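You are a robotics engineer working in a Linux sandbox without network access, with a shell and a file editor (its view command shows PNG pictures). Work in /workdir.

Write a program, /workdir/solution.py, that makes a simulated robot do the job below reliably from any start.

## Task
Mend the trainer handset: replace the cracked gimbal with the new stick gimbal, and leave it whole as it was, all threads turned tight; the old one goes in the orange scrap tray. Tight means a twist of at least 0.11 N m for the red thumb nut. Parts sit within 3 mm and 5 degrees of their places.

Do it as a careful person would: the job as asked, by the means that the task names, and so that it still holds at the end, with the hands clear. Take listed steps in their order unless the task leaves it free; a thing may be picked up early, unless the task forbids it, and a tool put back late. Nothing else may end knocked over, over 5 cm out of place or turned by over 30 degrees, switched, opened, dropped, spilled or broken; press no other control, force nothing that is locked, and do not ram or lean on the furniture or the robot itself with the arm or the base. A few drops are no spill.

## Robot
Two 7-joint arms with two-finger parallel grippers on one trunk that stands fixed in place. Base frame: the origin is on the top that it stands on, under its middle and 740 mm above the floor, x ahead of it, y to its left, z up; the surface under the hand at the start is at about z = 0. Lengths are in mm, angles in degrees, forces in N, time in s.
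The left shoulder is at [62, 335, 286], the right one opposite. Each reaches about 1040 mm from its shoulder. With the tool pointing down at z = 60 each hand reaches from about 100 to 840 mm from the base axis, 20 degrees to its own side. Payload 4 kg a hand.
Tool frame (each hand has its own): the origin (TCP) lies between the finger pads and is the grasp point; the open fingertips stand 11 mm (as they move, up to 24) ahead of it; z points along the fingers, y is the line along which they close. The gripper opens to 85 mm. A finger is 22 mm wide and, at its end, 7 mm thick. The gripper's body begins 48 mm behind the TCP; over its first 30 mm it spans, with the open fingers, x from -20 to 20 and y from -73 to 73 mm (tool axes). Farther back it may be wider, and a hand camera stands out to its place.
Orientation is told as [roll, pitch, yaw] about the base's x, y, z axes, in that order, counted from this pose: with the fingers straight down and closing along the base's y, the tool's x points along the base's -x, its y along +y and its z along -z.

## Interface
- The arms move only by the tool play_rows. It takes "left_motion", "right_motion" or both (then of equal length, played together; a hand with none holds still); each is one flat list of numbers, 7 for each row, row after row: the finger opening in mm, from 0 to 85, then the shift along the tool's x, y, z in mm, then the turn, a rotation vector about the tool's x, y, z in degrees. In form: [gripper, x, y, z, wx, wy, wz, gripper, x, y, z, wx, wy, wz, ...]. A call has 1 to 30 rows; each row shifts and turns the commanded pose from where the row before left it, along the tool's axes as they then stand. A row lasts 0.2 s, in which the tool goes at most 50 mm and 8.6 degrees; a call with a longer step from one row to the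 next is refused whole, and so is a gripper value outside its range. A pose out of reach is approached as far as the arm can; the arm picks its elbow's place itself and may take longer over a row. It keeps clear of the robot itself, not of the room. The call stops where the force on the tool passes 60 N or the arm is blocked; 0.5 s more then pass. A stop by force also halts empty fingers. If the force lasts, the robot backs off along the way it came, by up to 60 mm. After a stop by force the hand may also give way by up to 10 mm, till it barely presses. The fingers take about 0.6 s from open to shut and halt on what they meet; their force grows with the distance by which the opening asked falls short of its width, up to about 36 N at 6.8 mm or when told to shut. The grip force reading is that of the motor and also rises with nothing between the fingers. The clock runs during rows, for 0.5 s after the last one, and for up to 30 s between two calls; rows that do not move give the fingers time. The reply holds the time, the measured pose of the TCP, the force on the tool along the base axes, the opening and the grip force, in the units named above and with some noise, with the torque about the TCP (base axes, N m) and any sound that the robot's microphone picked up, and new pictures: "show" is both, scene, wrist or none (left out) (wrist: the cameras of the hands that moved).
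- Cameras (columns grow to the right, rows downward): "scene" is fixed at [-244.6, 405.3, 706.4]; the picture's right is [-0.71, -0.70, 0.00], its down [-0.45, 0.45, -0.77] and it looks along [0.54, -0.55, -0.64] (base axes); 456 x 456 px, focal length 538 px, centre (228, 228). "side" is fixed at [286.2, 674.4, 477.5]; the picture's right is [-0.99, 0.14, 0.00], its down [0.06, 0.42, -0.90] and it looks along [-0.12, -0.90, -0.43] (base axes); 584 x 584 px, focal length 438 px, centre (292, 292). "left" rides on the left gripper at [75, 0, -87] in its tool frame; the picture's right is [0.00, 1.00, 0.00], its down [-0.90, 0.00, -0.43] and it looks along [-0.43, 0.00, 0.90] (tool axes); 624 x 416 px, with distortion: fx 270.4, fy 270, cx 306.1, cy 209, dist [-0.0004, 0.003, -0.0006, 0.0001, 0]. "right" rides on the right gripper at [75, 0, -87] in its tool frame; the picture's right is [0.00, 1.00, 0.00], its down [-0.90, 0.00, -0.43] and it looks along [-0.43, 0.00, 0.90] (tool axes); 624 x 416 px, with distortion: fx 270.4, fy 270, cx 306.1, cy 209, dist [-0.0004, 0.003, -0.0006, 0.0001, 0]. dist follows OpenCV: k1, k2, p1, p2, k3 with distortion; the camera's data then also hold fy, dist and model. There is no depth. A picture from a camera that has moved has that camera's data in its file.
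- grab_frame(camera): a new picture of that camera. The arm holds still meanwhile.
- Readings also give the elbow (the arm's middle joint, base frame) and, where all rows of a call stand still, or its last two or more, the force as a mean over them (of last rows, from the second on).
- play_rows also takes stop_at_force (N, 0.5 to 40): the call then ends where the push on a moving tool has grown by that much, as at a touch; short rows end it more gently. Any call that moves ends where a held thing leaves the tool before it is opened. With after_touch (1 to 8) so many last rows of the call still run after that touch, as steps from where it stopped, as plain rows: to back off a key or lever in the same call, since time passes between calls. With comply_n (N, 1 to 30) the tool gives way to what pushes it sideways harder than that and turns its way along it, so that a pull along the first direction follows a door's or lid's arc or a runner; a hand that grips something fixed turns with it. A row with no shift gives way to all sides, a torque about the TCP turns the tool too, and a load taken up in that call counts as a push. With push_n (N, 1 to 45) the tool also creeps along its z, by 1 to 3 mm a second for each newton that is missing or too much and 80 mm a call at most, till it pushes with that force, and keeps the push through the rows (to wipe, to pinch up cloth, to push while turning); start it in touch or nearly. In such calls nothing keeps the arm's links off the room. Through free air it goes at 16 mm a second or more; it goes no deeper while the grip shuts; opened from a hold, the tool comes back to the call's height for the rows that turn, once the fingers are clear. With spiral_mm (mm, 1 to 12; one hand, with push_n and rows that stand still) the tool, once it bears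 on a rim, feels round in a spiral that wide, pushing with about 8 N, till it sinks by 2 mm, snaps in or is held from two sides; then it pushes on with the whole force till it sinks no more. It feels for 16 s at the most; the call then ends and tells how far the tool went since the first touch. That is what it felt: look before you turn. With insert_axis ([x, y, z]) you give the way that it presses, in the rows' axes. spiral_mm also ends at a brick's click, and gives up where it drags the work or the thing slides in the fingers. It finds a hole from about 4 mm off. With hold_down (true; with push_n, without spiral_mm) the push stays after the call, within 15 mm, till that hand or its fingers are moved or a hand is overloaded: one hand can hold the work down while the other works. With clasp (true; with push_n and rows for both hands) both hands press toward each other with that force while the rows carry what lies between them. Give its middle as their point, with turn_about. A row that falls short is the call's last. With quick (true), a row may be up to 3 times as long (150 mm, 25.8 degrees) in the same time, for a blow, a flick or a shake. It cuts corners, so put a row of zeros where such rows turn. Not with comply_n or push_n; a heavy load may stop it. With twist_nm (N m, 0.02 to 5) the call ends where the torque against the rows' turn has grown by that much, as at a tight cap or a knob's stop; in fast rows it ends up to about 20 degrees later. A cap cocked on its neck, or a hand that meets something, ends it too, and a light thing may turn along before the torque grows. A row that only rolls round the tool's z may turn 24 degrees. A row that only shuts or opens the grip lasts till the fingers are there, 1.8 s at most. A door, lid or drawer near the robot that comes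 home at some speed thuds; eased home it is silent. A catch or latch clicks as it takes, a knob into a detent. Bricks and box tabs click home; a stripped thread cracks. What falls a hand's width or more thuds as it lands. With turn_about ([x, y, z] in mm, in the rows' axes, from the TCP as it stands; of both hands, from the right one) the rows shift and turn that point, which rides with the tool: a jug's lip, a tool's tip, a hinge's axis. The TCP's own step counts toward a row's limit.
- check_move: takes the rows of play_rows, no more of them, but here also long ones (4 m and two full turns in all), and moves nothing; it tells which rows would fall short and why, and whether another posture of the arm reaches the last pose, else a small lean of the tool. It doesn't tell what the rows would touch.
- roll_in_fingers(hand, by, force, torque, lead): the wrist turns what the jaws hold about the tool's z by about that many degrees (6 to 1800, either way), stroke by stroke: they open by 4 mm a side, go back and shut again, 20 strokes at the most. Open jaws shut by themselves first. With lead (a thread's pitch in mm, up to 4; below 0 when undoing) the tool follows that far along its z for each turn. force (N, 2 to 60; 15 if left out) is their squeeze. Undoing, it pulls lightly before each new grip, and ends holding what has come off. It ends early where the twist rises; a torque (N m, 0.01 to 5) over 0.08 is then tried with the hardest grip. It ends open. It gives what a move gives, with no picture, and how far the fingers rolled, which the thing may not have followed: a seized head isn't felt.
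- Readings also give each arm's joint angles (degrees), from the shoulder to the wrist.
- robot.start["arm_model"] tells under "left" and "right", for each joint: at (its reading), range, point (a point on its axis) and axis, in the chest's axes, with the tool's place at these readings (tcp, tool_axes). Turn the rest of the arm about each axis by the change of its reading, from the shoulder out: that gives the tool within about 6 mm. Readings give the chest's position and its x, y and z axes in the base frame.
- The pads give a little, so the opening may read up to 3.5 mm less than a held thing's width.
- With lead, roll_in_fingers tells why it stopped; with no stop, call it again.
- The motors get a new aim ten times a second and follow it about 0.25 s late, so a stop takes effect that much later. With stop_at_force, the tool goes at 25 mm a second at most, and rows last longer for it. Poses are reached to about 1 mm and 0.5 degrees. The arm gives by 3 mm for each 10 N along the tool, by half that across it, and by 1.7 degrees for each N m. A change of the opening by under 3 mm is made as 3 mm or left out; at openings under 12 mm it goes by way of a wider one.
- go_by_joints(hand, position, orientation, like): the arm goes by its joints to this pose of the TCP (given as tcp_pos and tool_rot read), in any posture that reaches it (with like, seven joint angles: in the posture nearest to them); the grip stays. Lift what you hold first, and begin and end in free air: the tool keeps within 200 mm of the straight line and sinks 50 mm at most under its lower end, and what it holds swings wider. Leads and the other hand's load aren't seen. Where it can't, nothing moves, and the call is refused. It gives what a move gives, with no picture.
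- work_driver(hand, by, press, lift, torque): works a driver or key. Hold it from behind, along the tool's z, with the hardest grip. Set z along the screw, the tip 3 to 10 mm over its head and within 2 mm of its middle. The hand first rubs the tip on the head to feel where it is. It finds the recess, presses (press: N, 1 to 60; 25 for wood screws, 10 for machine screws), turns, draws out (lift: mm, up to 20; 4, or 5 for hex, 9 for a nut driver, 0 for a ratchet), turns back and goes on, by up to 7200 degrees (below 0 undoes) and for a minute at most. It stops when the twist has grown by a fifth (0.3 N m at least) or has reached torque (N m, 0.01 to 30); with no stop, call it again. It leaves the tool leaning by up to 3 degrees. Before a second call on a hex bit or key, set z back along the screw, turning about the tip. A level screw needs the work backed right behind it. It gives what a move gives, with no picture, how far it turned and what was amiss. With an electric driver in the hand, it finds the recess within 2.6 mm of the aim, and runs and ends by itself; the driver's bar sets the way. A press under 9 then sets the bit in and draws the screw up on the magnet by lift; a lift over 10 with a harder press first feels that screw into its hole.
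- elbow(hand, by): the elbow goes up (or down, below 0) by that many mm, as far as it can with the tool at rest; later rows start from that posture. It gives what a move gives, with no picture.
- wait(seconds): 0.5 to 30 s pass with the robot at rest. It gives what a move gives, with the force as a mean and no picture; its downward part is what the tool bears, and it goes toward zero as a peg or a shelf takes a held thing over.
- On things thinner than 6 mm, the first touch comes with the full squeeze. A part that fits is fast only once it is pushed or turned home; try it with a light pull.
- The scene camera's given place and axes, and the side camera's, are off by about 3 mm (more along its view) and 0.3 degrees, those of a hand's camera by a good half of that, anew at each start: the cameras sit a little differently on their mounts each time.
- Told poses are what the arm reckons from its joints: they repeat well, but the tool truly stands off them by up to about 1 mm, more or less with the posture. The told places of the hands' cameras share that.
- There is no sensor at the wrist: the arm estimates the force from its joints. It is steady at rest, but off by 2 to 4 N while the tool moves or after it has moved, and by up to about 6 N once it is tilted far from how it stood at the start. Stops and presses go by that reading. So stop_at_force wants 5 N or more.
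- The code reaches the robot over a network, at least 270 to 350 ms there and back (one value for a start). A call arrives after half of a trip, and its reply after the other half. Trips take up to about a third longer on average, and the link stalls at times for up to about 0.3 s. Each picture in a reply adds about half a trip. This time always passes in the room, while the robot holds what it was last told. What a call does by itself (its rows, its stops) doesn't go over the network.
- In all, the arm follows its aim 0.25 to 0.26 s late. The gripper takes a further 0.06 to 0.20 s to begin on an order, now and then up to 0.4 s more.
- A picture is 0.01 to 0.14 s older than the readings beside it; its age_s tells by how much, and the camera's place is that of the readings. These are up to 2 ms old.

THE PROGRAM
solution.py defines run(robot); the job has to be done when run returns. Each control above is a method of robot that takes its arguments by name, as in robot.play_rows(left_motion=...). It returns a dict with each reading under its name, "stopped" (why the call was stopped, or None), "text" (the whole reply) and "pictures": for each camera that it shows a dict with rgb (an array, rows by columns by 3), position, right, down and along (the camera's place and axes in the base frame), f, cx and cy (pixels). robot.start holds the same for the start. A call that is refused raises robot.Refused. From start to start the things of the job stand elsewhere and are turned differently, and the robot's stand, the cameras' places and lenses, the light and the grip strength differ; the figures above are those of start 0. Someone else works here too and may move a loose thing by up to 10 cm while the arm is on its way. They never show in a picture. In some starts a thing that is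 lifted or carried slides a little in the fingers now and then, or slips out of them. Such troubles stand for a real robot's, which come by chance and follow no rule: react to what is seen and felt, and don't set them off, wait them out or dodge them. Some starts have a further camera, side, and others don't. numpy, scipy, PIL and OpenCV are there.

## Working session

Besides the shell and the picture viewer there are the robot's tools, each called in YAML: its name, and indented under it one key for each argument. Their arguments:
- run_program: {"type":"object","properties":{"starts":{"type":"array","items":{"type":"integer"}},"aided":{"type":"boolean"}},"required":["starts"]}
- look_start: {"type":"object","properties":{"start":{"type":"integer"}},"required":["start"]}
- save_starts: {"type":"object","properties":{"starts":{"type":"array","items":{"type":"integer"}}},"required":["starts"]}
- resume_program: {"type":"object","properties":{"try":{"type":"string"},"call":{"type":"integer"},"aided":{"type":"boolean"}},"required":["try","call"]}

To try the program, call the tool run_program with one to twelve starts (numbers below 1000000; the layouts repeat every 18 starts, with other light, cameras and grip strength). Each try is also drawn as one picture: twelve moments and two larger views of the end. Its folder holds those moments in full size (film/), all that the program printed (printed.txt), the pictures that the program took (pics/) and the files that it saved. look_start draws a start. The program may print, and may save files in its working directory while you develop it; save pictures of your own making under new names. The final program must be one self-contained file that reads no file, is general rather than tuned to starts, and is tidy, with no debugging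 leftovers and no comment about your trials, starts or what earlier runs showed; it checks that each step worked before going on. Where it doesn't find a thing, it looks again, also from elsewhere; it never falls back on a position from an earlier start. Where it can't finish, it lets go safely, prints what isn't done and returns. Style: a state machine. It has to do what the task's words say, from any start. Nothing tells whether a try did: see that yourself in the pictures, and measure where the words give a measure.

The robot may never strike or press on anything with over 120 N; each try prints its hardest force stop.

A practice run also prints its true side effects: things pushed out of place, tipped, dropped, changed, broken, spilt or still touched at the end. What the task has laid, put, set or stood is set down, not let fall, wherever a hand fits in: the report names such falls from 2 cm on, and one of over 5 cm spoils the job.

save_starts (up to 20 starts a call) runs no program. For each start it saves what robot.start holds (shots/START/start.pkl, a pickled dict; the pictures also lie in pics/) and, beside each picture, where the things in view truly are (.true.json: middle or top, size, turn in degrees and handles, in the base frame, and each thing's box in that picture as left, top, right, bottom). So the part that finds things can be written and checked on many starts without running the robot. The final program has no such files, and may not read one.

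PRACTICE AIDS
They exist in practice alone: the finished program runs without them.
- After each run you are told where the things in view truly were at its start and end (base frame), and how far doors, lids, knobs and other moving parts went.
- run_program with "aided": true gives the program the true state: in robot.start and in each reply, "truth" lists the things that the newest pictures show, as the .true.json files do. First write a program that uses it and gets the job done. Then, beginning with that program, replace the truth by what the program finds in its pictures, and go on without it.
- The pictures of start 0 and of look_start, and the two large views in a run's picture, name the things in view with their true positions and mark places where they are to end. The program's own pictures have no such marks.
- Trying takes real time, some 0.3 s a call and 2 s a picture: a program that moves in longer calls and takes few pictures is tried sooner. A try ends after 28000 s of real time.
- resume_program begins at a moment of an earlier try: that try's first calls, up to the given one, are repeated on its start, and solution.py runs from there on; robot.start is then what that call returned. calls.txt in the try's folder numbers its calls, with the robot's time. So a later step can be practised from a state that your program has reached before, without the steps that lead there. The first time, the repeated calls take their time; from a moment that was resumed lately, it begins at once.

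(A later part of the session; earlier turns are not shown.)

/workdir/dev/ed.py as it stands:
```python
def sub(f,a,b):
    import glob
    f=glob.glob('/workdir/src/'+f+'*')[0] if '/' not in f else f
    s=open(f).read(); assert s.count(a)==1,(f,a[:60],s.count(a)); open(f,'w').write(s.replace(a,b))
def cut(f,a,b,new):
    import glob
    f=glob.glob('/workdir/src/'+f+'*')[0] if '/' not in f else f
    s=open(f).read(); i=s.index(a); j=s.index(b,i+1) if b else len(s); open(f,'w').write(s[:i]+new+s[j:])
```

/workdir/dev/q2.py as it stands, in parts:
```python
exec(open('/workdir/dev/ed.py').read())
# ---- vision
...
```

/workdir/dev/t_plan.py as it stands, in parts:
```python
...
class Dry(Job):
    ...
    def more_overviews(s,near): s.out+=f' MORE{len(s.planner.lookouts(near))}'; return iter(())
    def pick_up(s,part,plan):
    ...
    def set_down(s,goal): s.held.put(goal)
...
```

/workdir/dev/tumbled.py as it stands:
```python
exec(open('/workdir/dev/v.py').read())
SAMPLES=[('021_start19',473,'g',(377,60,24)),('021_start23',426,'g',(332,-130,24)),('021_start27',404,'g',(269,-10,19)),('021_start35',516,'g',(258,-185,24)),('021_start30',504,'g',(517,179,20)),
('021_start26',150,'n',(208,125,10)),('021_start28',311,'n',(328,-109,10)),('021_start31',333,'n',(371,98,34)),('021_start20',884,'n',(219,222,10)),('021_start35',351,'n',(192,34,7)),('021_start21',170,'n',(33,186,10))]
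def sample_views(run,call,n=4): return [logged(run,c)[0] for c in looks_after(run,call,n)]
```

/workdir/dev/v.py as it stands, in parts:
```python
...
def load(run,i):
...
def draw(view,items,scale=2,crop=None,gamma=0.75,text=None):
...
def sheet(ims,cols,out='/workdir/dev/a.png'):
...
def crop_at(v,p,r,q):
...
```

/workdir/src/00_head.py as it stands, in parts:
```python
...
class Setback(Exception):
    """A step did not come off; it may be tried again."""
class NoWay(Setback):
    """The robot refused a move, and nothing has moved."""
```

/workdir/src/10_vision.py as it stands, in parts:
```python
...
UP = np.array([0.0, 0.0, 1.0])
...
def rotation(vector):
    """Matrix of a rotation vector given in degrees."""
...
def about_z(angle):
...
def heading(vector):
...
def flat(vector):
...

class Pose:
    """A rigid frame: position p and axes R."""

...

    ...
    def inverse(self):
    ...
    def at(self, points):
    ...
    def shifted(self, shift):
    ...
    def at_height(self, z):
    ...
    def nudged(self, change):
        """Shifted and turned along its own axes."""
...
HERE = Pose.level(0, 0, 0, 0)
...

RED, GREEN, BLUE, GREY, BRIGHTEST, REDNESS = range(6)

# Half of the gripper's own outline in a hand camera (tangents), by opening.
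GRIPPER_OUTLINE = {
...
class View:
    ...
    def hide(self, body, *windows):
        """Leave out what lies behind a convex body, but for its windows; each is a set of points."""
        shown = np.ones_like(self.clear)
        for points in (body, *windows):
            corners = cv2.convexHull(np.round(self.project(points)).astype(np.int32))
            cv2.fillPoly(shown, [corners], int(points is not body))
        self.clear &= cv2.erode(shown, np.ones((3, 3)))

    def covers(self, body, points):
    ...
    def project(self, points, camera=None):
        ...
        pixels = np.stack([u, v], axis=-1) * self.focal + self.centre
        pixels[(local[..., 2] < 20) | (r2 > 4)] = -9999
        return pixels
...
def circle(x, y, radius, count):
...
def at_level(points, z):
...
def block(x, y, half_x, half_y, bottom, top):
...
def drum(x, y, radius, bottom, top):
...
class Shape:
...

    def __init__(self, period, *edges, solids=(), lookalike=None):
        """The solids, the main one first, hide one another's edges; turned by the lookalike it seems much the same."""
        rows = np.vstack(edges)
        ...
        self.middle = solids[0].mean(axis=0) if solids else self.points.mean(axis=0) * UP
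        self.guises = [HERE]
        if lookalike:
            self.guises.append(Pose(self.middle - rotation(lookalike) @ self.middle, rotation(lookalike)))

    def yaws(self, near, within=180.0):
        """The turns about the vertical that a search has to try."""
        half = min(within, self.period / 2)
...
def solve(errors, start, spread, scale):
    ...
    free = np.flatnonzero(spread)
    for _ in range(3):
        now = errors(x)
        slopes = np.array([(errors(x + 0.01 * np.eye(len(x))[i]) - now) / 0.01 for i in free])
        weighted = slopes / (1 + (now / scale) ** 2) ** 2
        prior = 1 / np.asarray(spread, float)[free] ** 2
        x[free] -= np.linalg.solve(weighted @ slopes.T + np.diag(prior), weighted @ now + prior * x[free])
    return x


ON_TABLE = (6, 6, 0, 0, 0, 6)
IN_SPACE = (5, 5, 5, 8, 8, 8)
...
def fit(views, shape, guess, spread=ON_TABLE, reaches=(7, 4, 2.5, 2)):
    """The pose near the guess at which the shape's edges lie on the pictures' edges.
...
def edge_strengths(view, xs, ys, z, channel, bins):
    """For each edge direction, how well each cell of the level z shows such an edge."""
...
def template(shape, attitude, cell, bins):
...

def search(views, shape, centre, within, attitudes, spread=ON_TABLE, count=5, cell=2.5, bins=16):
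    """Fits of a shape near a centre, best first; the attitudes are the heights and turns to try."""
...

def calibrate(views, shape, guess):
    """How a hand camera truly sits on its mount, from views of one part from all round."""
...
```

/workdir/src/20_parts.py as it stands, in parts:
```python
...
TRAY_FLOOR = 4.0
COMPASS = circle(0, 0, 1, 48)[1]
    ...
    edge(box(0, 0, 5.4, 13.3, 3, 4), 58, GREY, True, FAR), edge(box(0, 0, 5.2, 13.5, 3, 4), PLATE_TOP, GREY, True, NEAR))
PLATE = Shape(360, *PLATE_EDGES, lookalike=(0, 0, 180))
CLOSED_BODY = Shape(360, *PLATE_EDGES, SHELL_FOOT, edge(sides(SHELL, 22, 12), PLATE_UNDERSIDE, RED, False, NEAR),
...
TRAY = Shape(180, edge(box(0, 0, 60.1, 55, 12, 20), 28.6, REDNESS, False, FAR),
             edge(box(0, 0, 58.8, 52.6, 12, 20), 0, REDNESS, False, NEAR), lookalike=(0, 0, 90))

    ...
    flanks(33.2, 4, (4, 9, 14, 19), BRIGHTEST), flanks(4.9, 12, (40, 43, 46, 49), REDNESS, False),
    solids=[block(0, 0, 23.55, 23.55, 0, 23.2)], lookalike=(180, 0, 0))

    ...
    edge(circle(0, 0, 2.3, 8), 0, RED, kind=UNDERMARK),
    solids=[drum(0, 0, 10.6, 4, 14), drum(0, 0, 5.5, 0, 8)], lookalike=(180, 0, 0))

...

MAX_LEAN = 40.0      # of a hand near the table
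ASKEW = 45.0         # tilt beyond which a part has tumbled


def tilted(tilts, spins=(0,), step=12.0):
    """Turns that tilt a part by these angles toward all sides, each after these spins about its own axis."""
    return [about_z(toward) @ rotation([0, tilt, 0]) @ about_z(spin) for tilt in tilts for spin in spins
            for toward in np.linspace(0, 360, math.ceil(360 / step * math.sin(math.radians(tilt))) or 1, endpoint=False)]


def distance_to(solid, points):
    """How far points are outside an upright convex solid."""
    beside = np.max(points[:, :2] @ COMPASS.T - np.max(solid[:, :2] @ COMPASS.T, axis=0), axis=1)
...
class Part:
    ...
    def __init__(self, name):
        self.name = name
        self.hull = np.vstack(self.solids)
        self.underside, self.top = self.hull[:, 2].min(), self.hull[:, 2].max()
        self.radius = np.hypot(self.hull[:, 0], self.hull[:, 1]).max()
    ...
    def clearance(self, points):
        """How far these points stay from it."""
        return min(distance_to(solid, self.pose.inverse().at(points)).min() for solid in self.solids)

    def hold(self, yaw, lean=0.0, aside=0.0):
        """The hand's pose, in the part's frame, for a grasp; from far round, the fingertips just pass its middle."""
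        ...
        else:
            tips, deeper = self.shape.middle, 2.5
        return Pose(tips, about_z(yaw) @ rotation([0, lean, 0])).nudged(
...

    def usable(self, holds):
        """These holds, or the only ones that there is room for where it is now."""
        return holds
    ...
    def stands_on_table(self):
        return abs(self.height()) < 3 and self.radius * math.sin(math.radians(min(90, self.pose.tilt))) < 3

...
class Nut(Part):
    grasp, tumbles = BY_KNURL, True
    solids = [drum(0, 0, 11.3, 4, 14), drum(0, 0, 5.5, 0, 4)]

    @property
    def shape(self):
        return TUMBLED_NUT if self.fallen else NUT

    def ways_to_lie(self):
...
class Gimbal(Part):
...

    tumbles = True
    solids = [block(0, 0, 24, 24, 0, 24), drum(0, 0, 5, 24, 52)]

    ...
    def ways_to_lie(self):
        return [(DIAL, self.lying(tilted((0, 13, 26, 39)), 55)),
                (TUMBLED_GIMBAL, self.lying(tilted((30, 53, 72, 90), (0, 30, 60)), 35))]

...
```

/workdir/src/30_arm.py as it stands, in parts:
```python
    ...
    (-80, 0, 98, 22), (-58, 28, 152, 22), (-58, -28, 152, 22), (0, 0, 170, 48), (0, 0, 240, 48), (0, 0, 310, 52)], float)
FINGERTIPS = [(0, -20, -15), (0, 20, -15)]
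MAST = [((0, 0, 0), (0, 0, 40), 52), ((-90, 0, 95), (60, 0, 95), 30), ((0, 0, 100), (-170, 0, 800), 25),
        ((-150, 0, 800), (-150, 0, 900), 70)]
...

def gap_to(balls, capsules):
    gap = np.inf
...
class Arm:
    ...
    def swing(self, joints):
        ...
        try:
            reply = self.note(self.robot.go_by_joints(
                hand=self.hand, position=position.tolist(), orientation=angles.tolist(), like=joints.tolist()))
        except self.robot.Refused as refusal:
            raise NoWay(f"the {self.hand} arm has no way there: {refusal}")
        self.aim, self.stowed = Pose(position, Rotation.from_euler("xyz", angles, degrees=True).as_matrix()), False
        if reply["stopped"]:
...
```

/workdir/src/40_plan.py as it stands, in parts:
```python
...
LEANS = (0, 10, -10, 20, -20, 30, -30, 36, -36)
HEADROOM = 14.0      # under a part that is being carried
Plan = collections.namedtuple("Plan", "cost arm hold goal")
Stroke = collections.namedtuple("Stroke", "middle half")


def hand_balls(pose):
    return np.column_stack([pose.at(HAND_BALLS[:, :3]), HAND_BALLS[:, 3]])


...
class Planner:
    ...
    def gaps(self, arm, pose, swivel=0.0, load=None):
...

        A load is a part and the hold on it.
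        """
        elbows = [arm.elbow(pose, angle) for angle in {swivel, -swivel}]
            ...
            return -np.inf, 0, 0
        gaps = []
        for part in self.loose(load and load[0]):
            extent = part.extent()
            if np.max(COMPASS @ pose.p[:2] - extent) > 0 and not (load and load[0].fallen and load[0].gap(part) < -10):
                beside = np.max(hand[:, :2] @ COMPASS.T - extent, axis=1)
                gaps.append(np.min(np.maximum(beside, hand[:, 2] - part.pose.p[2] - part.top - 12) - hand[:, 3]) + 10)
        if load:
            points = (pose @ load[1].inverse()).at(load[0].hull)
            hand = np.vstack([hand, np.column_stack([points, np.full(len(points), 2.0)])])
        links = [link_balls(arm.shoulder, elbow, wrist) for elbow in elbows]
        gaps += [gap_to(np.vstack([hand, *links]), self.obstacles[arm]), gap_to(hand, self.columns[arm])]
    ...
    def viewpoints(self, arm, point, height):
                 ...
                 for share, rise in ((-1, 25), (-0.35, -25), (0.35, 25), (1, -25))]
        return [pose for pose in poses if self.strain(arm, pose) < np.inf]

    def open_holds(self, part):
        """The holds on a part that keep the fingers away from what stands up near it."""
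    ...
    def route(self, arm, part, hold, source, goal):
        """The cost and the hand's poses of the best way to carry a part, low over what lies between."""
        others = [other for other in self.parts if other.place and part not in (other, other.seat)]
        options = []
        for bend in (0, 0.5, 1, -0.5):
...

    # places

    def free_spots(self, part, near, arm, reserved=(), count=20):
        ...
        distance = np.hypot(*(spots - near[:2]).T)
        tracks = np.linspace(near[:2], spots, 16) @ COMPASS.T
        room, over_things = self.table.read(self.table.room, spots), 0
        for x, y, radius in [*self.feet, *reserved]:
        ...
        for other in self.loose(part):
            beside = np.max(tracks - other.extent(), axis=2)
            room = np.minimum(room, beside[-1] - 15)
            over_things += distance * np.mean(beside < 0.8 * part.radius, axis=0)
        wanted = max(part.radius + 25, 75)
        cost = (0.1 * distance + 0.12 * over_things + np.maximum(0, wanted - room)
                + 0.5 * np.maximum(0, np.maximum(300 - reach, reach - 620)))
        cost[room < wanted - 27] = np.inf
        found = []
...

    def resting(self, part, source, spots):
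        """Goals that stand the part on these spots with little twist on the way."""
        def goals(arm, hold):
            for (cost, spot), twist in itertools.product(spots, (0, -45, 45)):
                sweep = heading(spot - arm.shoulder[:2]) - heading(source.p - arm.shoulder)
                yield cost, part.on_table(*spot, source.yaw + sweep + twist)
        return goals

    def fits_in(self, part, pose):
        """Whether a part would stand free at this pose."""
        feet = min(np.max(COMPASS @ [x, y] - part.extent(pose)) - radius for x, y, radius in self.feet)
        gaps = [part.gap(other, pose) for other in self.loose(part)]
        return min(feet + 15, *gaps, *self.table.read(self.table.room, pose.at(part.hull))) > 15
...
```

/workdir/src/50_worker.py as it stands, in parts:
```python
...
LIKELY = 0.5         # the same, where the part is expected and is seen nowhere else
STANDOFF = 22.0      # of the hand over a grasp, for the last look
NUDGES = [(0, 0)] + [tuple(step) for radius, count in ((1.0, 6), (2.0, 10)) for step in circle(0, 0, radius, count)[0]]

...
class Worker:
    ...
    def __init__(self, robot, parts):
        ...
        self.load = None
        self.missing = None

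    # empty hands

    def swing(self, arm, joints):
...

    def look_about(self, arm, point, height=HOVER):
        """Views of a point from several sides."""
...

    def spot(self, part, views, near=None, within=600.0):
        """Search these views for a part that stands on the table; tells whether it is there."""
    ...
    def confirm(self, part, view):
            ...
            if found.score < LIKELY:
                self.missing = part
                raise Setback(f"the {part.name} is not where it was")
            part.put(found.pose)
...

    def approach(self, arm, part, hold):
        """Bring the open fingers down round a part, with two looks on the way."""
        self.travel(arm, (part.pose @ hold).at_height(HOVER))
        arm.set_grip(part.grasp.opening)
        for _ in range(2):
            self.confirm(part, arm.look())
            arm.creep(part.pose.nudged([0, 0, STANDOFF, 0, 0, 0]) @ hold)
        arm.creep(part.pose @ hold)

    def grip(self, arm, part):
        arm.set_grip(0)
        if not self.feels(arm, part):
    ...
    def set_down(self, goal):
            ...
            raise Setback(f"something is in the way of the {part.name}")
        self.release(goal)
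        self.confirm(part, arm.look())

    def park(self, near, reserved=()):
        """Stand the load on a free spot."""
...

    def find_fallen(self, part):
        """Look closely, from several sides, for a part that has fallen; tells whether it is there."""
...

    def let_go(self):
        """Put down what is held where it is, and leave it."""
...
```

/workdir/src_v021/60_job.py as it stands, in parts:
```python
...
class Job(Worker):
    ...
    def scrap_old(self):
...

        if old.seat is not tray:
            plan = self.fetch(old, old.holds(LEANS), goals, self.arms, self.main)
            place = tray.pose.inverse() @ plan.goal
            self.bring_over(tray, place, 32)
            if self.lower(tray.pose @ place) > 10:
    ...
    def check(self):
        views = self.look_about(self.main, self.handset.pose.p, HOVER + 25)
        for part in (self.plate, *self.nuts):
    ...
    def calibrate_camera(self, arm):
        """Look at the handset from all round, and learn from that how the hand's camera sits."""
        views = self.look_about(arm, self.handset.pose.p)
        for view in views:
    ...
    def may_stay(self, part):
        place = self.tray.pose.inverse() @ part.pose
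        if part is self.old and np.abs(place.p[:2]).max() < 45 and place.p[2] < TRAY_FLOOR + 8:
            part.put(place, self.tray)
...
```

```bash
cd /workdir && cat > /tmp/e.py <<'EOF'
exec(open('/workdir/dev/ed.py').read())
sub('10','''solids=(), lookalike=None):
        """The solids, the main one first, hide one another's edges; turned by the lookalike it seems much the same."""''','''solids=(), guises=(np.eye(3),)):
        """The solids, the main one first, hide one another's edges; the guises are turns that a search may confuse."""''')
cut('10','        self.guises = [HERE]\n','\n    def yaws','''        self.guises = [Pose(self.middle - turn @ self.middle, turn) for turn in guises]
''')
sub('10','''class Pose:
''','''def tilted(tilts, spins=(0,), step=12.0):
    """Turns that tilt by these angles toward all sides, each after these spins about the vertical."""
    return [about_z(toward) @ rotation([0, tilt, 0]) @ about_z(spin) for tilt in tilts for spin in spins
            for toward in np.linspace(0, 360, round(360 / step * math.sin(math.radians(tilt))) or 1, endpoint=False)]


class Pose:
''')
cut('20','def tilted(','def distance_to','')
s=open('/workdir/src/20_parts.py').read()
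s=s.replace('lookalike=(0, 0, 180)','guises=tilted([0], (0, 180))').replace('lookalike=(0, 0, 90)','guises=tilted([0], (0, 90))')
s=s.replace('0, 23.2)], lookalike=(180, 0, 0)','0, 23.2)], guises=tilted(range(0, 181, 30), (0, 45), 40)')
s=s.replace('0, 8)], lookalike=(180, 0, 0)','0, 8)], guises=tilted(range(0, 181, 30), step=40)')
s=s.replace('''        """How far these points stay from it."""
        return min(distance_to(solid, self.pose.inverse().at(points)).min() for solid in self.solids)''','''        """How far each of these points stays from it."""
        return np.min([distance_to(solid, self.pose.inverse().at(points)) for solid in self.solids], axis=0)''')
open('/workdir/src/20_parts.py','w').write(s)
cut('10','def search(','def calibrate','''def search(views, shape, centre, within, attitudes, spread=ON_TABLE, free=None, count=5, cell=2.5, bins=16):
    """Fits of a shape near a centre, best first.

    The attitudes are the heights and turns to try; free tells at which points there is room for its middle.
    """
    attitudes = [attitude.shifted(-attitude.at(shape.middle) * [1, 1, 0]) for attitude in attitudes]
    templates = [template(shape, attitude, cell, bins) for attitude in attitudes]
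    pad, size = max(np.abs(rows[:, :2]).max() for rows in templates), int(2 * within / cell)
    xs, ys = (middle - within + cell * np.arange(-pad, size + pad) for middle in centre[:2])
    places = np.stack(np.meshgrid(xs[pad:-pad], ys[pad:-pad], indexing="ij"), axis=-1)

    @functools.lru_cache(None)
    def layer(level, channel):
        return sum(edge_strengths(view, xs, ys, level * cell, channel, bins) for view in views)

    @functools.lru_cache(None)
    def room(level):
        return free(at_level(places.reshape(-1, 2), level * cell)).reshape(size, size) if free else 1

    best, best_index = np.zeros((size, size), np.float32), np.zeros((size, size), int)
    for index, rows in enumerate(templates):
        total = np.zeros_like(best)
        for i, j, level, channel, direction in (rows + [pad, pad, 0, 0, 0]).tolist():
            total += layer(level, channel)[direction, i:i + size, j:j + size]
        total *= room(round(attitudes[index].at(shape.middle)[2] / cell)) / (len(rows) + 10)
        best_index[total > best] = index
        best = np.maximum(best, total)
    fits = []
    for _ in range(count):
        i, j = np.unravel_index(best.argmax(), best.shape)
        guess = attitudes[best_index[i, j]].shifted([*places[i, j], 0])
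        reach = np.clip(round(4 * views[0].focal[0] / np.linalg.norm(views[0].camera.p - guess.p)), 4, 8)
        rough = [fit(views, shape, guess @ guise, spread, (reach, 3)) for guise in shape.guises]
        for start in sorted(rough, key=lambda f: -f.score)[:6]:
            found = fit(views, shape, start.pose, spread, (3, 2, 2))
            if not free or free(found.pose.at([shape.middle]))[0]:
                fits.append(found._replace(score=found.score * min(1.0, found.seen / 0.4)))
        cv2.circle(best, (int(j), int(i)), int(max(15, min(30, shape.radius)) / cell), 0, -1)
    return sorted(fits, key=lambda f: -f.score)


''')
EOF
python /tmp/e.py && cat >> dev/tumbled.py <<'EOF'
def scene(run,call,k):
    import re
    hp=None
    for l in open(f'/workdir/runs/{run}/log.txt'):
        m=re.match(r'\s*[\d.]+ c(\d+) +fit (CLOSED|BODY) <([\d.-]+) ([\d.-]+) ([\d.-]+) y([\d.-]+)> .*score ([\d.]+)',l)
        if m and int(m[1])<=call and float(m[7])>.7: hp=Pose.level(float(m[3]),float(m[4]),0,float(m[6]))
    pl=Plate('p'); gs=[Gimbal('g'),Gimbal('g')]; h=Handset('h',pl,gs); h.put(hp); ns=[Nut('n'),Nut('n')]
    for p,q in zip((pl,*gs,*ns),(HERE,pocket(1),pocket(-1),stud(1),stud(-1))): p.put(q,h)
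    return [h,*gs,pl,*ns] if k=='n' else [h,*gs]
EOF
cat > /tmp/a.py <<'EOF'
exec(open('/workdir/dev/tumbled.py').read())
from multiprocessing import Pool
def one(s):
    run,call,k,p=s; vs=sample_views(run,call); part=(Gimbal if k=='g' else Nut)(''); part.put(HERE); part.fallen=True
    others=scene(run,call,k); free=lambda pts: np.min([pts[:,2]]+[o.clearance(pts) for o in others],axis=0)>2.5
    t=time.time(); near=np.array(p)+[30,-20,0]
    F=sorted(((f,sh) for sh,ways in part.ways_to_lie() for f in search(vs,sh,near,110,ways,IN_SPACE,free,count=4)),key=lambda x:-x[0].score)
    line='%s %s %.0fs'%(run[4:],p,time.time()-t); last=[]
    for f,sh in F:
        if len(last)<4 and all(np.linalg.norm(f.pose.p-q.p)>5 for q in last):
            last.append(f.pose); line+=' | %s%s t%.0f h%.0f s%.2f'%('D' if sh is DIAL else '',np.round(f.pose.at([0,0,26 if k=='g' else 7])).astype(int),f.pose.tilt,part.height(f.pose),f.score)
    return line,[draw(v,[(F[0][1],F[0][0].pose)],2 if k=='g' else 4,crop_at(v,p,*((44,36) if k=='g' else (22,18))),text=run[4:]) for v in vs]
R=Pool(2).map(one,SAMPLES)
for l,_ in R: print(l)
sheet(sum((r[1] for r in R),[]),8)
EOF
python /tmp/a.py
```

```text
start19 (377, 60, 24) 11s | [377  60  23] t91 h-1 s0.96 | [352  46  24] t90 h-1 s0.45 | [370  58  16] t146 h-8 s0.30 | D[295 -13  32] t43 h-4 s0.29
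start23 (332, -130, 24) 12s | [ 331 -130   24] t91 h-0 s0.84 | [ 353 -149   24] t90 h-0 s0.59 | [ 332 -129   17] t116 h-3 s0.34 | [ 350 -146   19] t123 h-0 s0.31
start27 (269, -10, 19) 11s | [269 -19  25] t99 h2 s0.46 | [ 249 -117    3] t178 h-23 s0.44 | [ 251 -124   13] t155 h-13 s0.39 | [ 194 -112    3] t176 h-23 s0.38
start35 (258, -185, 24) 11s | [ 257 -185   24] t91 h-0 s0.78 | [ 283 -198   25] t90 h0 s0.55 | [ 260 -185   22] t115 h0 s0.36 | [ 233 -112   30] t168 h4 s0.35
start30 (517, 179, 20) 11s | [514 180  20] t115 h-1 s0.60 | [506 191  18] t134 h-5 s0.46 | [503 182  13] t164 h-13 s0.44 | [496 187   8] t161 h-18 s0.40
start26 (208, 125, 10) 6s | [209 124   9] t93 h-2 s0.57 | [206 127  13] t136 h0 s0.51 | [205 124  10] t66 h-2 s0.48 | [185  86  22] t104 h10 s0.12
start28 (328, -109, 10) 5s | [ 327 -109   28] t105 h15 s0.44 | [ 325 -110   20] t86 h9 s0.39 | [ 327 -108   20] t86 h9 s0.38 | [ 325 -112   14] t84 h2 s0.37
start31 (371, 98, 34) 5s | [372  98  34] t59 h23 s0.82 | [371 102  36] t120 h23 s0.71 | [372 102  38] t128 h25 s0.67 | [372  98  39] t101 h26 s0.59
start20 (219, 222, 10) 5s | [219 223   9] t91 h-2 s0.51 | [216 220   8] t86 h-3 s0.47 | [217 219   8] t138 h-5 s0.38 | [302 314  62] t85 h51 s0.37
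start35 (192, 34, 7) 6s | [191  38   7] t6 h-1 s0.80 | [192  38  11] t175 h3 s0.73 | [194  38  13] t124 h-0 s0.71 | [152 -47  46] t38 h37 s0.44
start21 (33, 186, 10) 5s | [ 32 187   8] t81 h-4 s0.83 | [ 32 185  12] t90 h0 s0.65 | [ 28 188   7] t62 h-5 s0.60 | [ 29 188   8] t119 h-6 s0.59
```

View /workdir/dev/a.png

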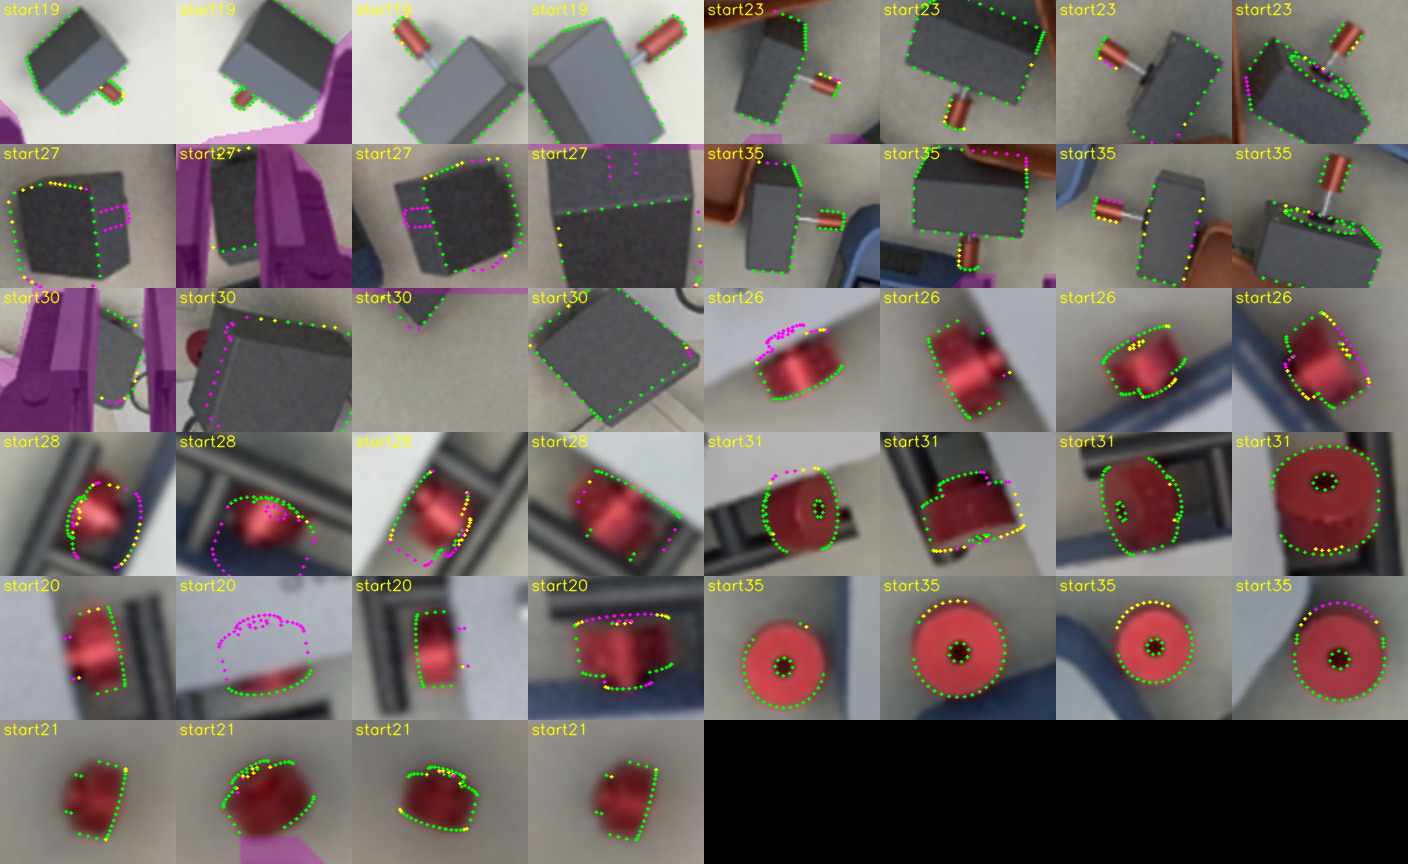

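```bash
cd /workdir && cat > /tmp/a.py <<'EOF'
exec(open('/workdir/dev/tumbled.py').read())
for run,call,k,p in (SAMPLES[2],SAMPLES[4]):
    vs=sample_views(run,call); sh=TUMBLED_GIMBAL
    F=[]
    for t in range(0,360,20):
        R=about_z(t)@rotation([0,126,0]); F.append(fit(vs,sh,Pose(np.array(p)-R@[0,0,26],R),IN_SPACE))
    f=max(F,key=lambda f:f.score); print(f.pose.at([0,0,26]),f.pose.at(sh.middle),f.pose.tilt,f.score,f.seen)
    part=Gimbal(''); part.put(HERE); part.fallen=True; ways=part.ways_to_lie()[1][1]
    others=scene(run,call,k); free=lambda pts: np.min([pts[:,2]]+[o.clearance(pts) for o in others],axis=0)>2.5
    _f=fit; log=[]
    def fit(v,s,g,sp,r):
        if len(r)==2: log.append(g)
        return _f(v,s,g,sp,r)
    G=search(vs,sh,np.array(p)+[5,5,0],30,ways,IN_SPACE,free,count=3); fit=_f
    for g in log[::len(sh.guises)]: print('  coarse',g.at(sh.middle),g.tilt)
    print('  best',G[0].pose.tilt,G[0].score)
EOF
python /tmp/a.py
```

```text
[269.47 -10.07  17.36] [266.77 -21.39  25.84] 126.07974960123383 0.88 0.8064516129032258
  coarse [264.   -32.5   26.41] 72.0
  coarse [301.5   17.5   54.76] 72.0
  coarse [256.5   20.    69.76] 72.0
  best 99.45914969136057 0.45962732919254656
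[515.78 178.44  21.3 ] [505.49 182.93  30.33] 128.80284118810457 0.8 0.6439393939393939
  coarse [499.5  184.    26.41] 72.0
  coarse [524.5  211.5   31.44] 29.999999999999993
  coarse [529.5  179.    33.16] 52.99999999999999
  best 115.09286729061031 0.5963302752293578
```

```bash
cd /workdir && cat > /tmp/e.py <<'EOF'
exec(open('/workdir/dev/ed.py').read())
sub('20','tilted((30, 53, 72, 90), (0, 30, 60)), 35)','tilted((30, 60, 90, 127), (0, 30, 60)), 35)')
sub('10','''        reach = np.clip(round(4 * views[0].focal[0] / np.linalg.norm(views[0].camera.p - guess.p)), 4, 8)
        rough = [fit(views, shape, guess @ guise, spread, (reach, 3)) for guise in shape.guises]
''','''        reach = np.clip(round(0.25 * shape.radius * views[0].focal[0] / np.linalg.norm(views[0].camera.p - guess.p)), 4, 9)
        rough = [fit(views, shape, guess @ guise, spread, (reach, 4)) for guise in shape.guises]
''')
EOF
python /tmp/e.py; sed -i 's/len(r)==2/len(r)==2/' /tmp/a.py; python /tmp/a.py
```

```text
[269.47 -10.07  17.36] [266.77 -21.39  25.84] 126.07974960123383 0.88 0.8064516129032258
  coarse [266.5  -25.    33.65] 127.00000000000001
  coarse [301.5   17.5   54.19] 59.999999999999986
  coarse [269.    22.5   62.78] 89.99999999999999
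  best 124.72104881070206 0.8717948717948718
[515.78 178.44  21.3 ] [505.49 182.93  30.33] 128.80284118810457 0.8 0.6439393939393939
  coarse [499.5  184.    33.65] 127.00000000000001
  coarse [524.5  211.5   31.44] 29.999999999999993
  coarse [512.   156.5   32.78] 89.99999999999999
  best 112.08318189472719 0.5321100917431193
```

```bash
cd /workdir && cat > /tmp/e.py <<'EOF'
exec(open('/workdir/dev/ed.py').read())
# parts
sub('20','''    grasp, tumbles = BY_KNURL, True
    solids = [drum(0, 0, 11.3, 4, 14), drum(0, 0, 5.5, 0, 4)]

    @property
    def shape(self):
        return TUMBLED_NUT if self.fallen else NUT
''','''    shape, grasp, tumbles = NUT, BY_KNURL, True
    solids = [drum(0, 0, 11.3, 4, 14), drum(0, 0, 5.5, 0, 4)]
''')
cut('20','    tumbles = True\n    solids = [block(0, 0, 24','    def usable(self, holds):\n        return [self.hold(0)','''    shape, tumbles = GIMBAL, True
    solids = [block(0, 0, 24, 24, 0, 24), drum(0, 0, 5, 24, 52)]

    @property
    def grasp(self):
        return BY_STICK if self.fallen and self.pose.tilt < MAX_LEAN else BY_SIDES

''')
sub('20','''MAX_LEAN = 40.0      # of a hand near the table
ASKEW = 45.0         # tilt beyond which a part has tumbled
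''','''MAX_LEAN = 40.0    # of a hand near the table
''')
sub('20','tips, deeper = self.shape.middle, 2.5','tips, deeper = self.middle, 2.5')
sub('20','''        self.hull = np.vstack(self.solids)
''','''        self.hull, self.middle = np.vstack(self.solids), self.solids[0].mean(axis=0)
''')
sub('20','return abs(self.height()) < 3 and self.radius * math.sin(math.radians(min(90, self.pose.tilt))) < 3','return abs(self.pose.p[2] + self.underside) < 3 and self.pose.tilt < 15')
# arm
sub('30','''FINGERTIPS = [(0, -20, -15), (0, 20, -15)]
''','')
sub('30','''def gap_to(''','''def hand_outline(opening):
    """Balls on the fingers' faces and in the rest of the hand."""
    sections = (0, 11, 7), (12, 11, 8), (24, 11, 10), (37, 12, 14), (50, 14, 28), (65, 20, 40)
    fingers = [(x, side * (opening / 2 + share * thickness), back - fingertip(opening), 0)
               for back, half_width, thickness in sections for x in np.linspace(-half_width, half_width, 5)
               for side in (-1, 1) for share in (0, 0.5, 1)]
    return np.vstack([fingers, HAND_BALLS[4:]])


def gap_to(''')
cut('30','        try:\n            reply = self.note(self.robot.go_by','        self.aim, self.stowed','''        for _ in range(3):
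            with contextlib.suppress(self.robot.Refused):
                reply = self.note(self.robot.go_by_joints(
                    hand=self.hand, position=position.tolist(), orientation=angles.tolist(), like=joints.tolist()))
                break
        else:
            raise NoWay(f"the {self.hand} arm finds no way to {position}")
''')
# planner
sub('40','''def hand_balls(pose):
    return np.column_stack([pose.at(HAND_BALLS[:, :3]), HAND_BALLS[:, 3]])
''','''def hand_balls(pose, balls=HAND_BALLS):
    return np.column_stack([pose.at(balls[:, :3]), balls[:, 3]])


def standoff(pose):
    return pose.nudged([0, 0, STANDOFF, 0, 0, 0])
''')
sub('40','''HEADROOM = 14.0      # under a part that is being carried
''','''HEADROOM = 14.0      # under a part that is being carried
STANDOFF = 22.0      # of the hand from a grasp, for the last look
''')
sub('50','''STANDOFF = 22.0      # of the hand over a grasp, for the last look
''','')
sub('40','''    # poses
''','''    def others(self, part):
        """The parts that have been found, but for this one and what sits on it."""
        return [other for other in self.parts if other.place and part not in (other, other.seat)]

    # poses
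''')
sub('40','''        A load is a part and the hold on it.
''','''        A load is a part and the hold on it. What lies right by a fallen one is left to leeway().
''')
sub('40','''        gaps = []
        for part in self.loose(load and load[0]):
            extent = part.extent()
            if np.max(COMPASS @ pose.p[:2] - extent) > 0 and not (load and load[0].fallen and load[0].gap(part) < -10):
''','''        gaps = []
        held, held_at = (load[0], pose @ load[1].inverse()) if load else (None, None)
        for part in self.loose(held):
            extent = part.extent()
            if np.max(COMPASS @ pose.p[:2] - extent) > 0 and not (held and held.fallen and held.gap(part, held_at) < 30):
''')
sub('40','''        if load:
            points = (pose @ load[1].inverse()).at(load[0].hull)
            hand = np.vstack([hand, np.column_stack([points, np.full(len(points), 2.0)])])
''','''        if held:
            hand = np.vstack([hand, at_level(held_at.at(held.hull), 2.0)])
''')
sub('40','''        return [pose for pose in poses if self.strain(arm, pose) < np.inf]
''','''        return [pose for pose in poses if np.all(np.greater(self.gaps(arm, pose), (4, -10, -30)))]
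''')
cut('40','    def open_holds(','    # ways','''    def leeway(self, part, hold):
        """How far the open hand stays from everything as it comes to a fallen part and lifts it."""
        hand, outline = part.pose @ hold, hand_outline(part.grasp.opening)
        poses = hand, hand.shifted(15 * UP), standoff(hand), standoff(hand).shifted(25 * UP)
        balls = np.vstack([hand_balls(pose, outline) for pose in poses])
        gaps = [other.clearance(balls[:, :3]) for other in self.parts if other.place]
        return np.min(np.min([balls[:, 2] + 1.5, *gaps], axis=0) - balls[:, 3])

''')
sub('40','''        others = [other for other in self.parts if other.place and part not in (other, other.seat)]
        options = []''','''        others, options = self.others(part), []''')
sub('40','''    # places
''','''    def rescue(self, part):
        """A plan that brings a fallen part to a free spot, and as near to upright as it can."""
        goals = {arm: self.resting(part, part.pose, self.free_spots(part, part.pose.p, arm)) for arm in self.arms}
        for (leeway, limit), lean, aside in itertools.product(((2.5, 230), (0.5, np.inf)), range(0, 171, 10), (0, 4, 8)):
            holds = [hold for hold in part.holds({lean, -lean}, {aside, -aside})
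                     if (part.pose @ hold).tilt < MAX_LEAN + 5 and self.leeway(part, hold) > leeway]
            plan = self.plan(part, part.pose, holds, lambda arm, hold: goals[arm](arm, hold), self.arms)
            if plan and plan.cost < limit:
                return plan
        return None

    # places
''')
sub('40','''        tracks = np.linspace(near[:2], spots, 16) @ COMPASS.T
''','''        tracks = np.linspace(near[:2], spots, 16)
''')
sub('40','''            beside = np.max(tracks - other.extent(), axis=2)
''','''            beside = np.max(tracks @ COMPASS.T - other.extent(), axis=2)
''')
sub('40','''            over_things += distance * np.mean(beside < 0.8 * part.radius, axis=0)
''','''            over_things += distance * np.mean(beside < 0.8 * part.radius, axis=0)
            for x, y, radius in other.traps:
                trapped = (np.linalg.norm(tracks - other.pose.at([x, y, 0])[:2], axis=2) < radius) & (part.radius < radius)
                over_things += 4 * distance * np.mean(trapped, axis=0)
''')
cut('40','    def resting(','    def fits_in','''    def resting(self, part, source, spots):
        """Goals that stand the part on these spots, as upright as the hold allows, with little twist on the way."""
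        def goals(arm, hold):
            lean = heading([hold.R[2, 2], -hold.R[2, 0]])
            askew = Pose(HERE.p, rotation((np.clip(lean, -MAX_LEAN, MAX_LEAN) - lean) * hold.R[:, 1]))
            for (cost, spot), twist in itertools.product(spots, (0, -45, 45)):
                sweep = heading(spot - arm.shoulder[:2]) - heading(source.p - arm.shoulder)
                yaw = (source @ hold).yaw - hold.yaw + sweep + twist
                yield cost, part.resting_at(Pose.level(*spot, 0, yaw) @ askew, 0)
        return goals

''')
# worker
sub('50','''        self.missing = None

    # empty hands''','''
    # empty hands''')
cut('50','    def look_about(','    def spot(','''    def look_about(self, arm, point, height):
        """Go round a point, and give the view of it from each side."""
        for pose in self.planner.viewpoints(arm, point, height):
            with contextlib.suppress(NoWay):
                self.travel(arm, pose)
                if arm.grip < 60:
                    arm.set_grip(85)
                yield arm.look()

    def look_closely(self, point, height):
        """The same with either arm, rather the one that is at work."""
        arm = min(self.arms, key=lambda arm: (len(self.planner.viewpoints(arm, point, height)) < 2, arm.stowed))
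        return self.look_about(arm, point, height)

''')
sub('50','''                self.missing = part
                raise''','''                part.missing = True
                raise''')
cut('50','    def approach(','    def grip(','''    def approach(self, arm, part, hold):
        """Bring the open fingers down round a part, with two looks on the way unless it lies askew."""
        self.travel(arm, standoff(part.pose @ hold).at_height(HOVER))
        arm.set_grip(part.grasp.opening)
        for _ in range(2):
            if not part.fallen:
                self.confirm(part, arm.look())
            arm.creep(standoff(part.pose @ hold))
        arm.creep(part.pose @ hold)

''')
sub('50','''        self.release(goal)
        self.confirm(part, arm.look())
''','''        self.release(goal)
        if not part.fallen:
            self.confirm(part, arm.look())
''')
cut('50','    def find_fallen(','    def let_go(','''    def whereabouts(self, part):
        """Points near which a fallen part may lie, the likeliest first."""
        last_seen = part.pose
        yield from last_seen.p + np.vstack([HERE.p, at_level(circle(0, 0, 170, 6)[0], 0)])
        for view in self.more_overviews(last_seen.p):
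            if self.spot(part, [view]):
                yield part.pose.p
        part.put(last_seen)

    def sightings(self, part, views, near, within):
        """Places near a point where a fallen part seems to lie, each with its best fit, the likeliest first."""
        others = [other for other in self.planner.others(part) if not other.fallen]

        def free(points):
            gaps = [other.clearance(points) - (8 if type(other) is type(part) else 2) for other in others]
            return np.min([points[:, 2], *gaps], axis=0) > 0

        finds = [found for shape, ways in (part.ways_to_lie() if views else ())
                 for found in search(views, shape, near, within, ways, IN_SPACE, free, 4 if within > 50 else 2)]
        places = []
        for found in sorted(finds, key=lambda found: -found.score):
            middle = found.pose.at(part.middle)
            if part.height(found.pose) > -5 and all(flat(middle - other) > 25 for other, _ in places):
                places.append((middle, found))
        return places

    def find_fallen(self, part):
        """Find a part that may lie any way: roughly at first, then from close by; gives the close views."""
        for near in self.whereabouts(part):
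            wide = list(self.look_closely(near, HOVER + 50))
            for middle, hint in self.sightings(part, wide, near, 110.0)[:2]:
                if hint.score < 0.4:
                    break
                close = list(self.look_closely(middle, HOVER))
                views = close if len(close) > 2 else close + wide
                for view, other in itertools.product(views, self.planner.others(part)):
                    for solid in () if other.fallen else other.standing_over(middle[2]):
                        view.hide(solid)
                for _, found in self.sightings(part, views, middle, 25.0)[:1]:
                    if found.score > 0.6:
                        part.put(part.resting_at(found.pose, 0) if part.height(found.pose) < 3 else found.pose)
                        return views
        raise Setback(f"the {part.name} is nowhere to be seen")

    def may_stay(self, part):
        """Whether a fallen part can be left where it lies."""
        return part.stands_on_table() and all(part.gap(other) > 20 for other in self.planner.loose(part))

    def retrieve(self, part):
        """Find a part that has fallen, and have it stand upright and free on the table."""
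        part.fallen = True
        for _ in range(4):
            views = self.find_fallen(part)
            plan = None if self.may_stay(part) else self.planner.rescue(part)
            if not plan:
                break
            self.pick_up(part, plan)
            self.set_down(plan.goal)
        if not (part.seat or part.stands_on_table() and self.spot(part, views, part.pose.p, 40.0)):
            raise Setback(f"the {part.name} can't be stood up")
        part.fallen = False

    def recover(self):
        self.free_hands()
        for part in self.planner.parts:
            if part.fallen or part.missing and part.tumbles:
                self.retrieve(part)
            elif part.missing:
                self.seek(part)
            part.missing = False

''')
sub('20','''    def hold(self, yaw''','''    def standing_over(self, z):
        """The portions of its solids that are higher than z."""
        solids = [self.pose.at(solid) for solid in self.solids]
        return [np.maximum(solid, [-np.inf, -np.inf, z]) for solid in solids if solid[:, 2].max() > z + 3]

    def hold(self, yaw''')
# job
sub('60','views = self.look_about(self.main, self.handset.pose.p, HOVER + 25)','views = list(self.look_about(self.main, self.handset.pose.p, HOVER + 25))')
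sub('60','views = self.look_about(arm, self.handset.pose.p)','views = list(self.look_about(arm, self.handset.pose.p, HOVER))')
sub('60','''        if old.seat is not tray:
''','''        if old.seat is not tray:
            for view in itertools.islice(self.look_closely(tray.pose.p, HOVER + 50), 1):
                self.confirm(tray, view)
''')
sub('60','''if part is self.old and np.abs(place.p[:2]).max() < 45 and place.p[2] < TRAY_FLOOR + 8:''','''if part is self.old and np.abs(place.at(part.hull)[:, :2]).max() < 60 and part.height() < TRAY_FLOOR + 5:''')
sub('10','''        for points in (body, *windows):
            corners = cv2.convexHull(np.round(self.project(points)).astype(np.int32))
            cv2.fillPoly(shown, [corners], int(points is not body))
''','''        for points in (body, *windows):
            pixels = self.project(points)
            if pixels.min() > OUT_OF_SIGHT:
                cv2.fillPoly(shown, [cv2.convexHull(np.round(pixels).astype(np.int32))], int(points is not body))
''')
sub('10','(r2 > 4)] = -9999','(r2 > 4)] = OUT_OF_SIGHT')
sub('10','''REDNESS = range(6)
''','''REDNESS = range(6)
OUT_OF_SIGHT = -9999
''')
EOF
python /tmp/e.py; cat dev/t_plan.py
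```

```text
exec(open('/workdir/dev/v.py').read())
class Fake:
    def __init__(s,n): s.start=pickle.load(open(f'/workdir/shots/{n}/start.pkl','rb'))
def fp(p): return f'{p.arm.hand[0]} c{p.cost:.0f} lean{p.hold.tilt:.0f} {p.goal.p[:2].round()}' if p else 'NONE'
class Dry(Job):
    def look_round(s):
        s.overviews=[v for v in survey_views(s.n) if 'left' in v.name or 'right' in v.name]; s.planner.map_table(s.overviews)
        for a in s.arms: a.stowed=True
    def more_overviews(s,near): s.out+=f' MORE{len(s.planner.lookouts(near))}'; return iter(())
    def pick_up(s,part,plan):
        s.out+=f' | {part.name[:4]} '+fp(plan); s.held=part; part.put(part.pose)
        for a in s.arms: a.stowed=a is not plan.arm
    def set_down(s,goal): s.held.put(goal)
ims=[]
for n in (list(map(int,sys.argv[1:])) or LAY):
    t0=time.time(); j=Dry(Fake(n)); j.n=n; j.out=str(n); pl=j.planner; H=j.handset
    try:
        j.survey(); j.out+=f' w{np.round([j.workload(a) for a in j.arms])}'
        j.make_room(); j.out+=f' main {j.main.hand} w{j.workload(j.main):.0f} y{wrap(H.pose.yaw-j.origin.yaw):.0f}'
        for a in j.arms: a.stowed=a is not j.main
        for nut in j.nuts:
            st=j.nut_stroke(nut,nut.pose); j.out+=f' {st.middle:.0f}/{st.half:.0f}'; hold=nut.pose.inverse()@j.at_nut(nut,st.middle); nut.put(nut.pose)
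            res=[(*j.plate_plan(j.main).goal.p[:2],j.plate.radius)]
            p=pl.plan(nut,nut.pose,[hold],pl.resting(nut,nut.pose,pl.free_spots(nut,nut.pose.p,j.main,res)),[j.main]); j.out+=' '+fp(p); nut.put(p.goal)
        j.lift_plate()
        old,new,tray=j.old,j.new,j.tray
        p=j.fetch(old,old.holds(LEANS),lambda *_:[(0, tray.pose @ Pose.level(0, 0, TRAY_FLOOR, yaw)) for yaw in range(0, 360, 45)],j.arms,j.main); old.put(tray.pose.inverse()@p.goal,tray)
        p=j.fetch(new,new.holds(),lambda arm,hold:[(0, H.pose @ pocket(1, yaw - hold.yaw)) for yaw in (0, 180)],[j.main],j.main)
    except Setback as e: j.out+=' !! '+str(e)
    print(j.out,'%.0fs'%(time.time()-t0))
    tb=pl.table; im=np.dstack([(tb.room>0)*120+(tb.indoors>0)*50]*3).astype(np.uint8)
    for part,c in zip(pl.parts,((0,0,255),(255,255,255),(255,128,0),(0,0,0),(0,0,0),(0,255,0),(255,0,0),(255,0,0))):
        if part.place: cv2.polylines(im,[cv2.convexHull(np.array([tb.cell(q)[::-1] for q in part.pose.at(part.hull[::2])]))],True,c,1)
    for d in pl.feet: cv2.circle(im,tb.cell(d)[::-1],9,(255,255,0),1)
    im=np.ascontiguousarray(im[::-1,::-1][30:-30,30:-30]); cv2.putText(im,str(n),(3,14),0,.5,(255,255,0)); ims.append(im)
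sheet(ims,5)
```

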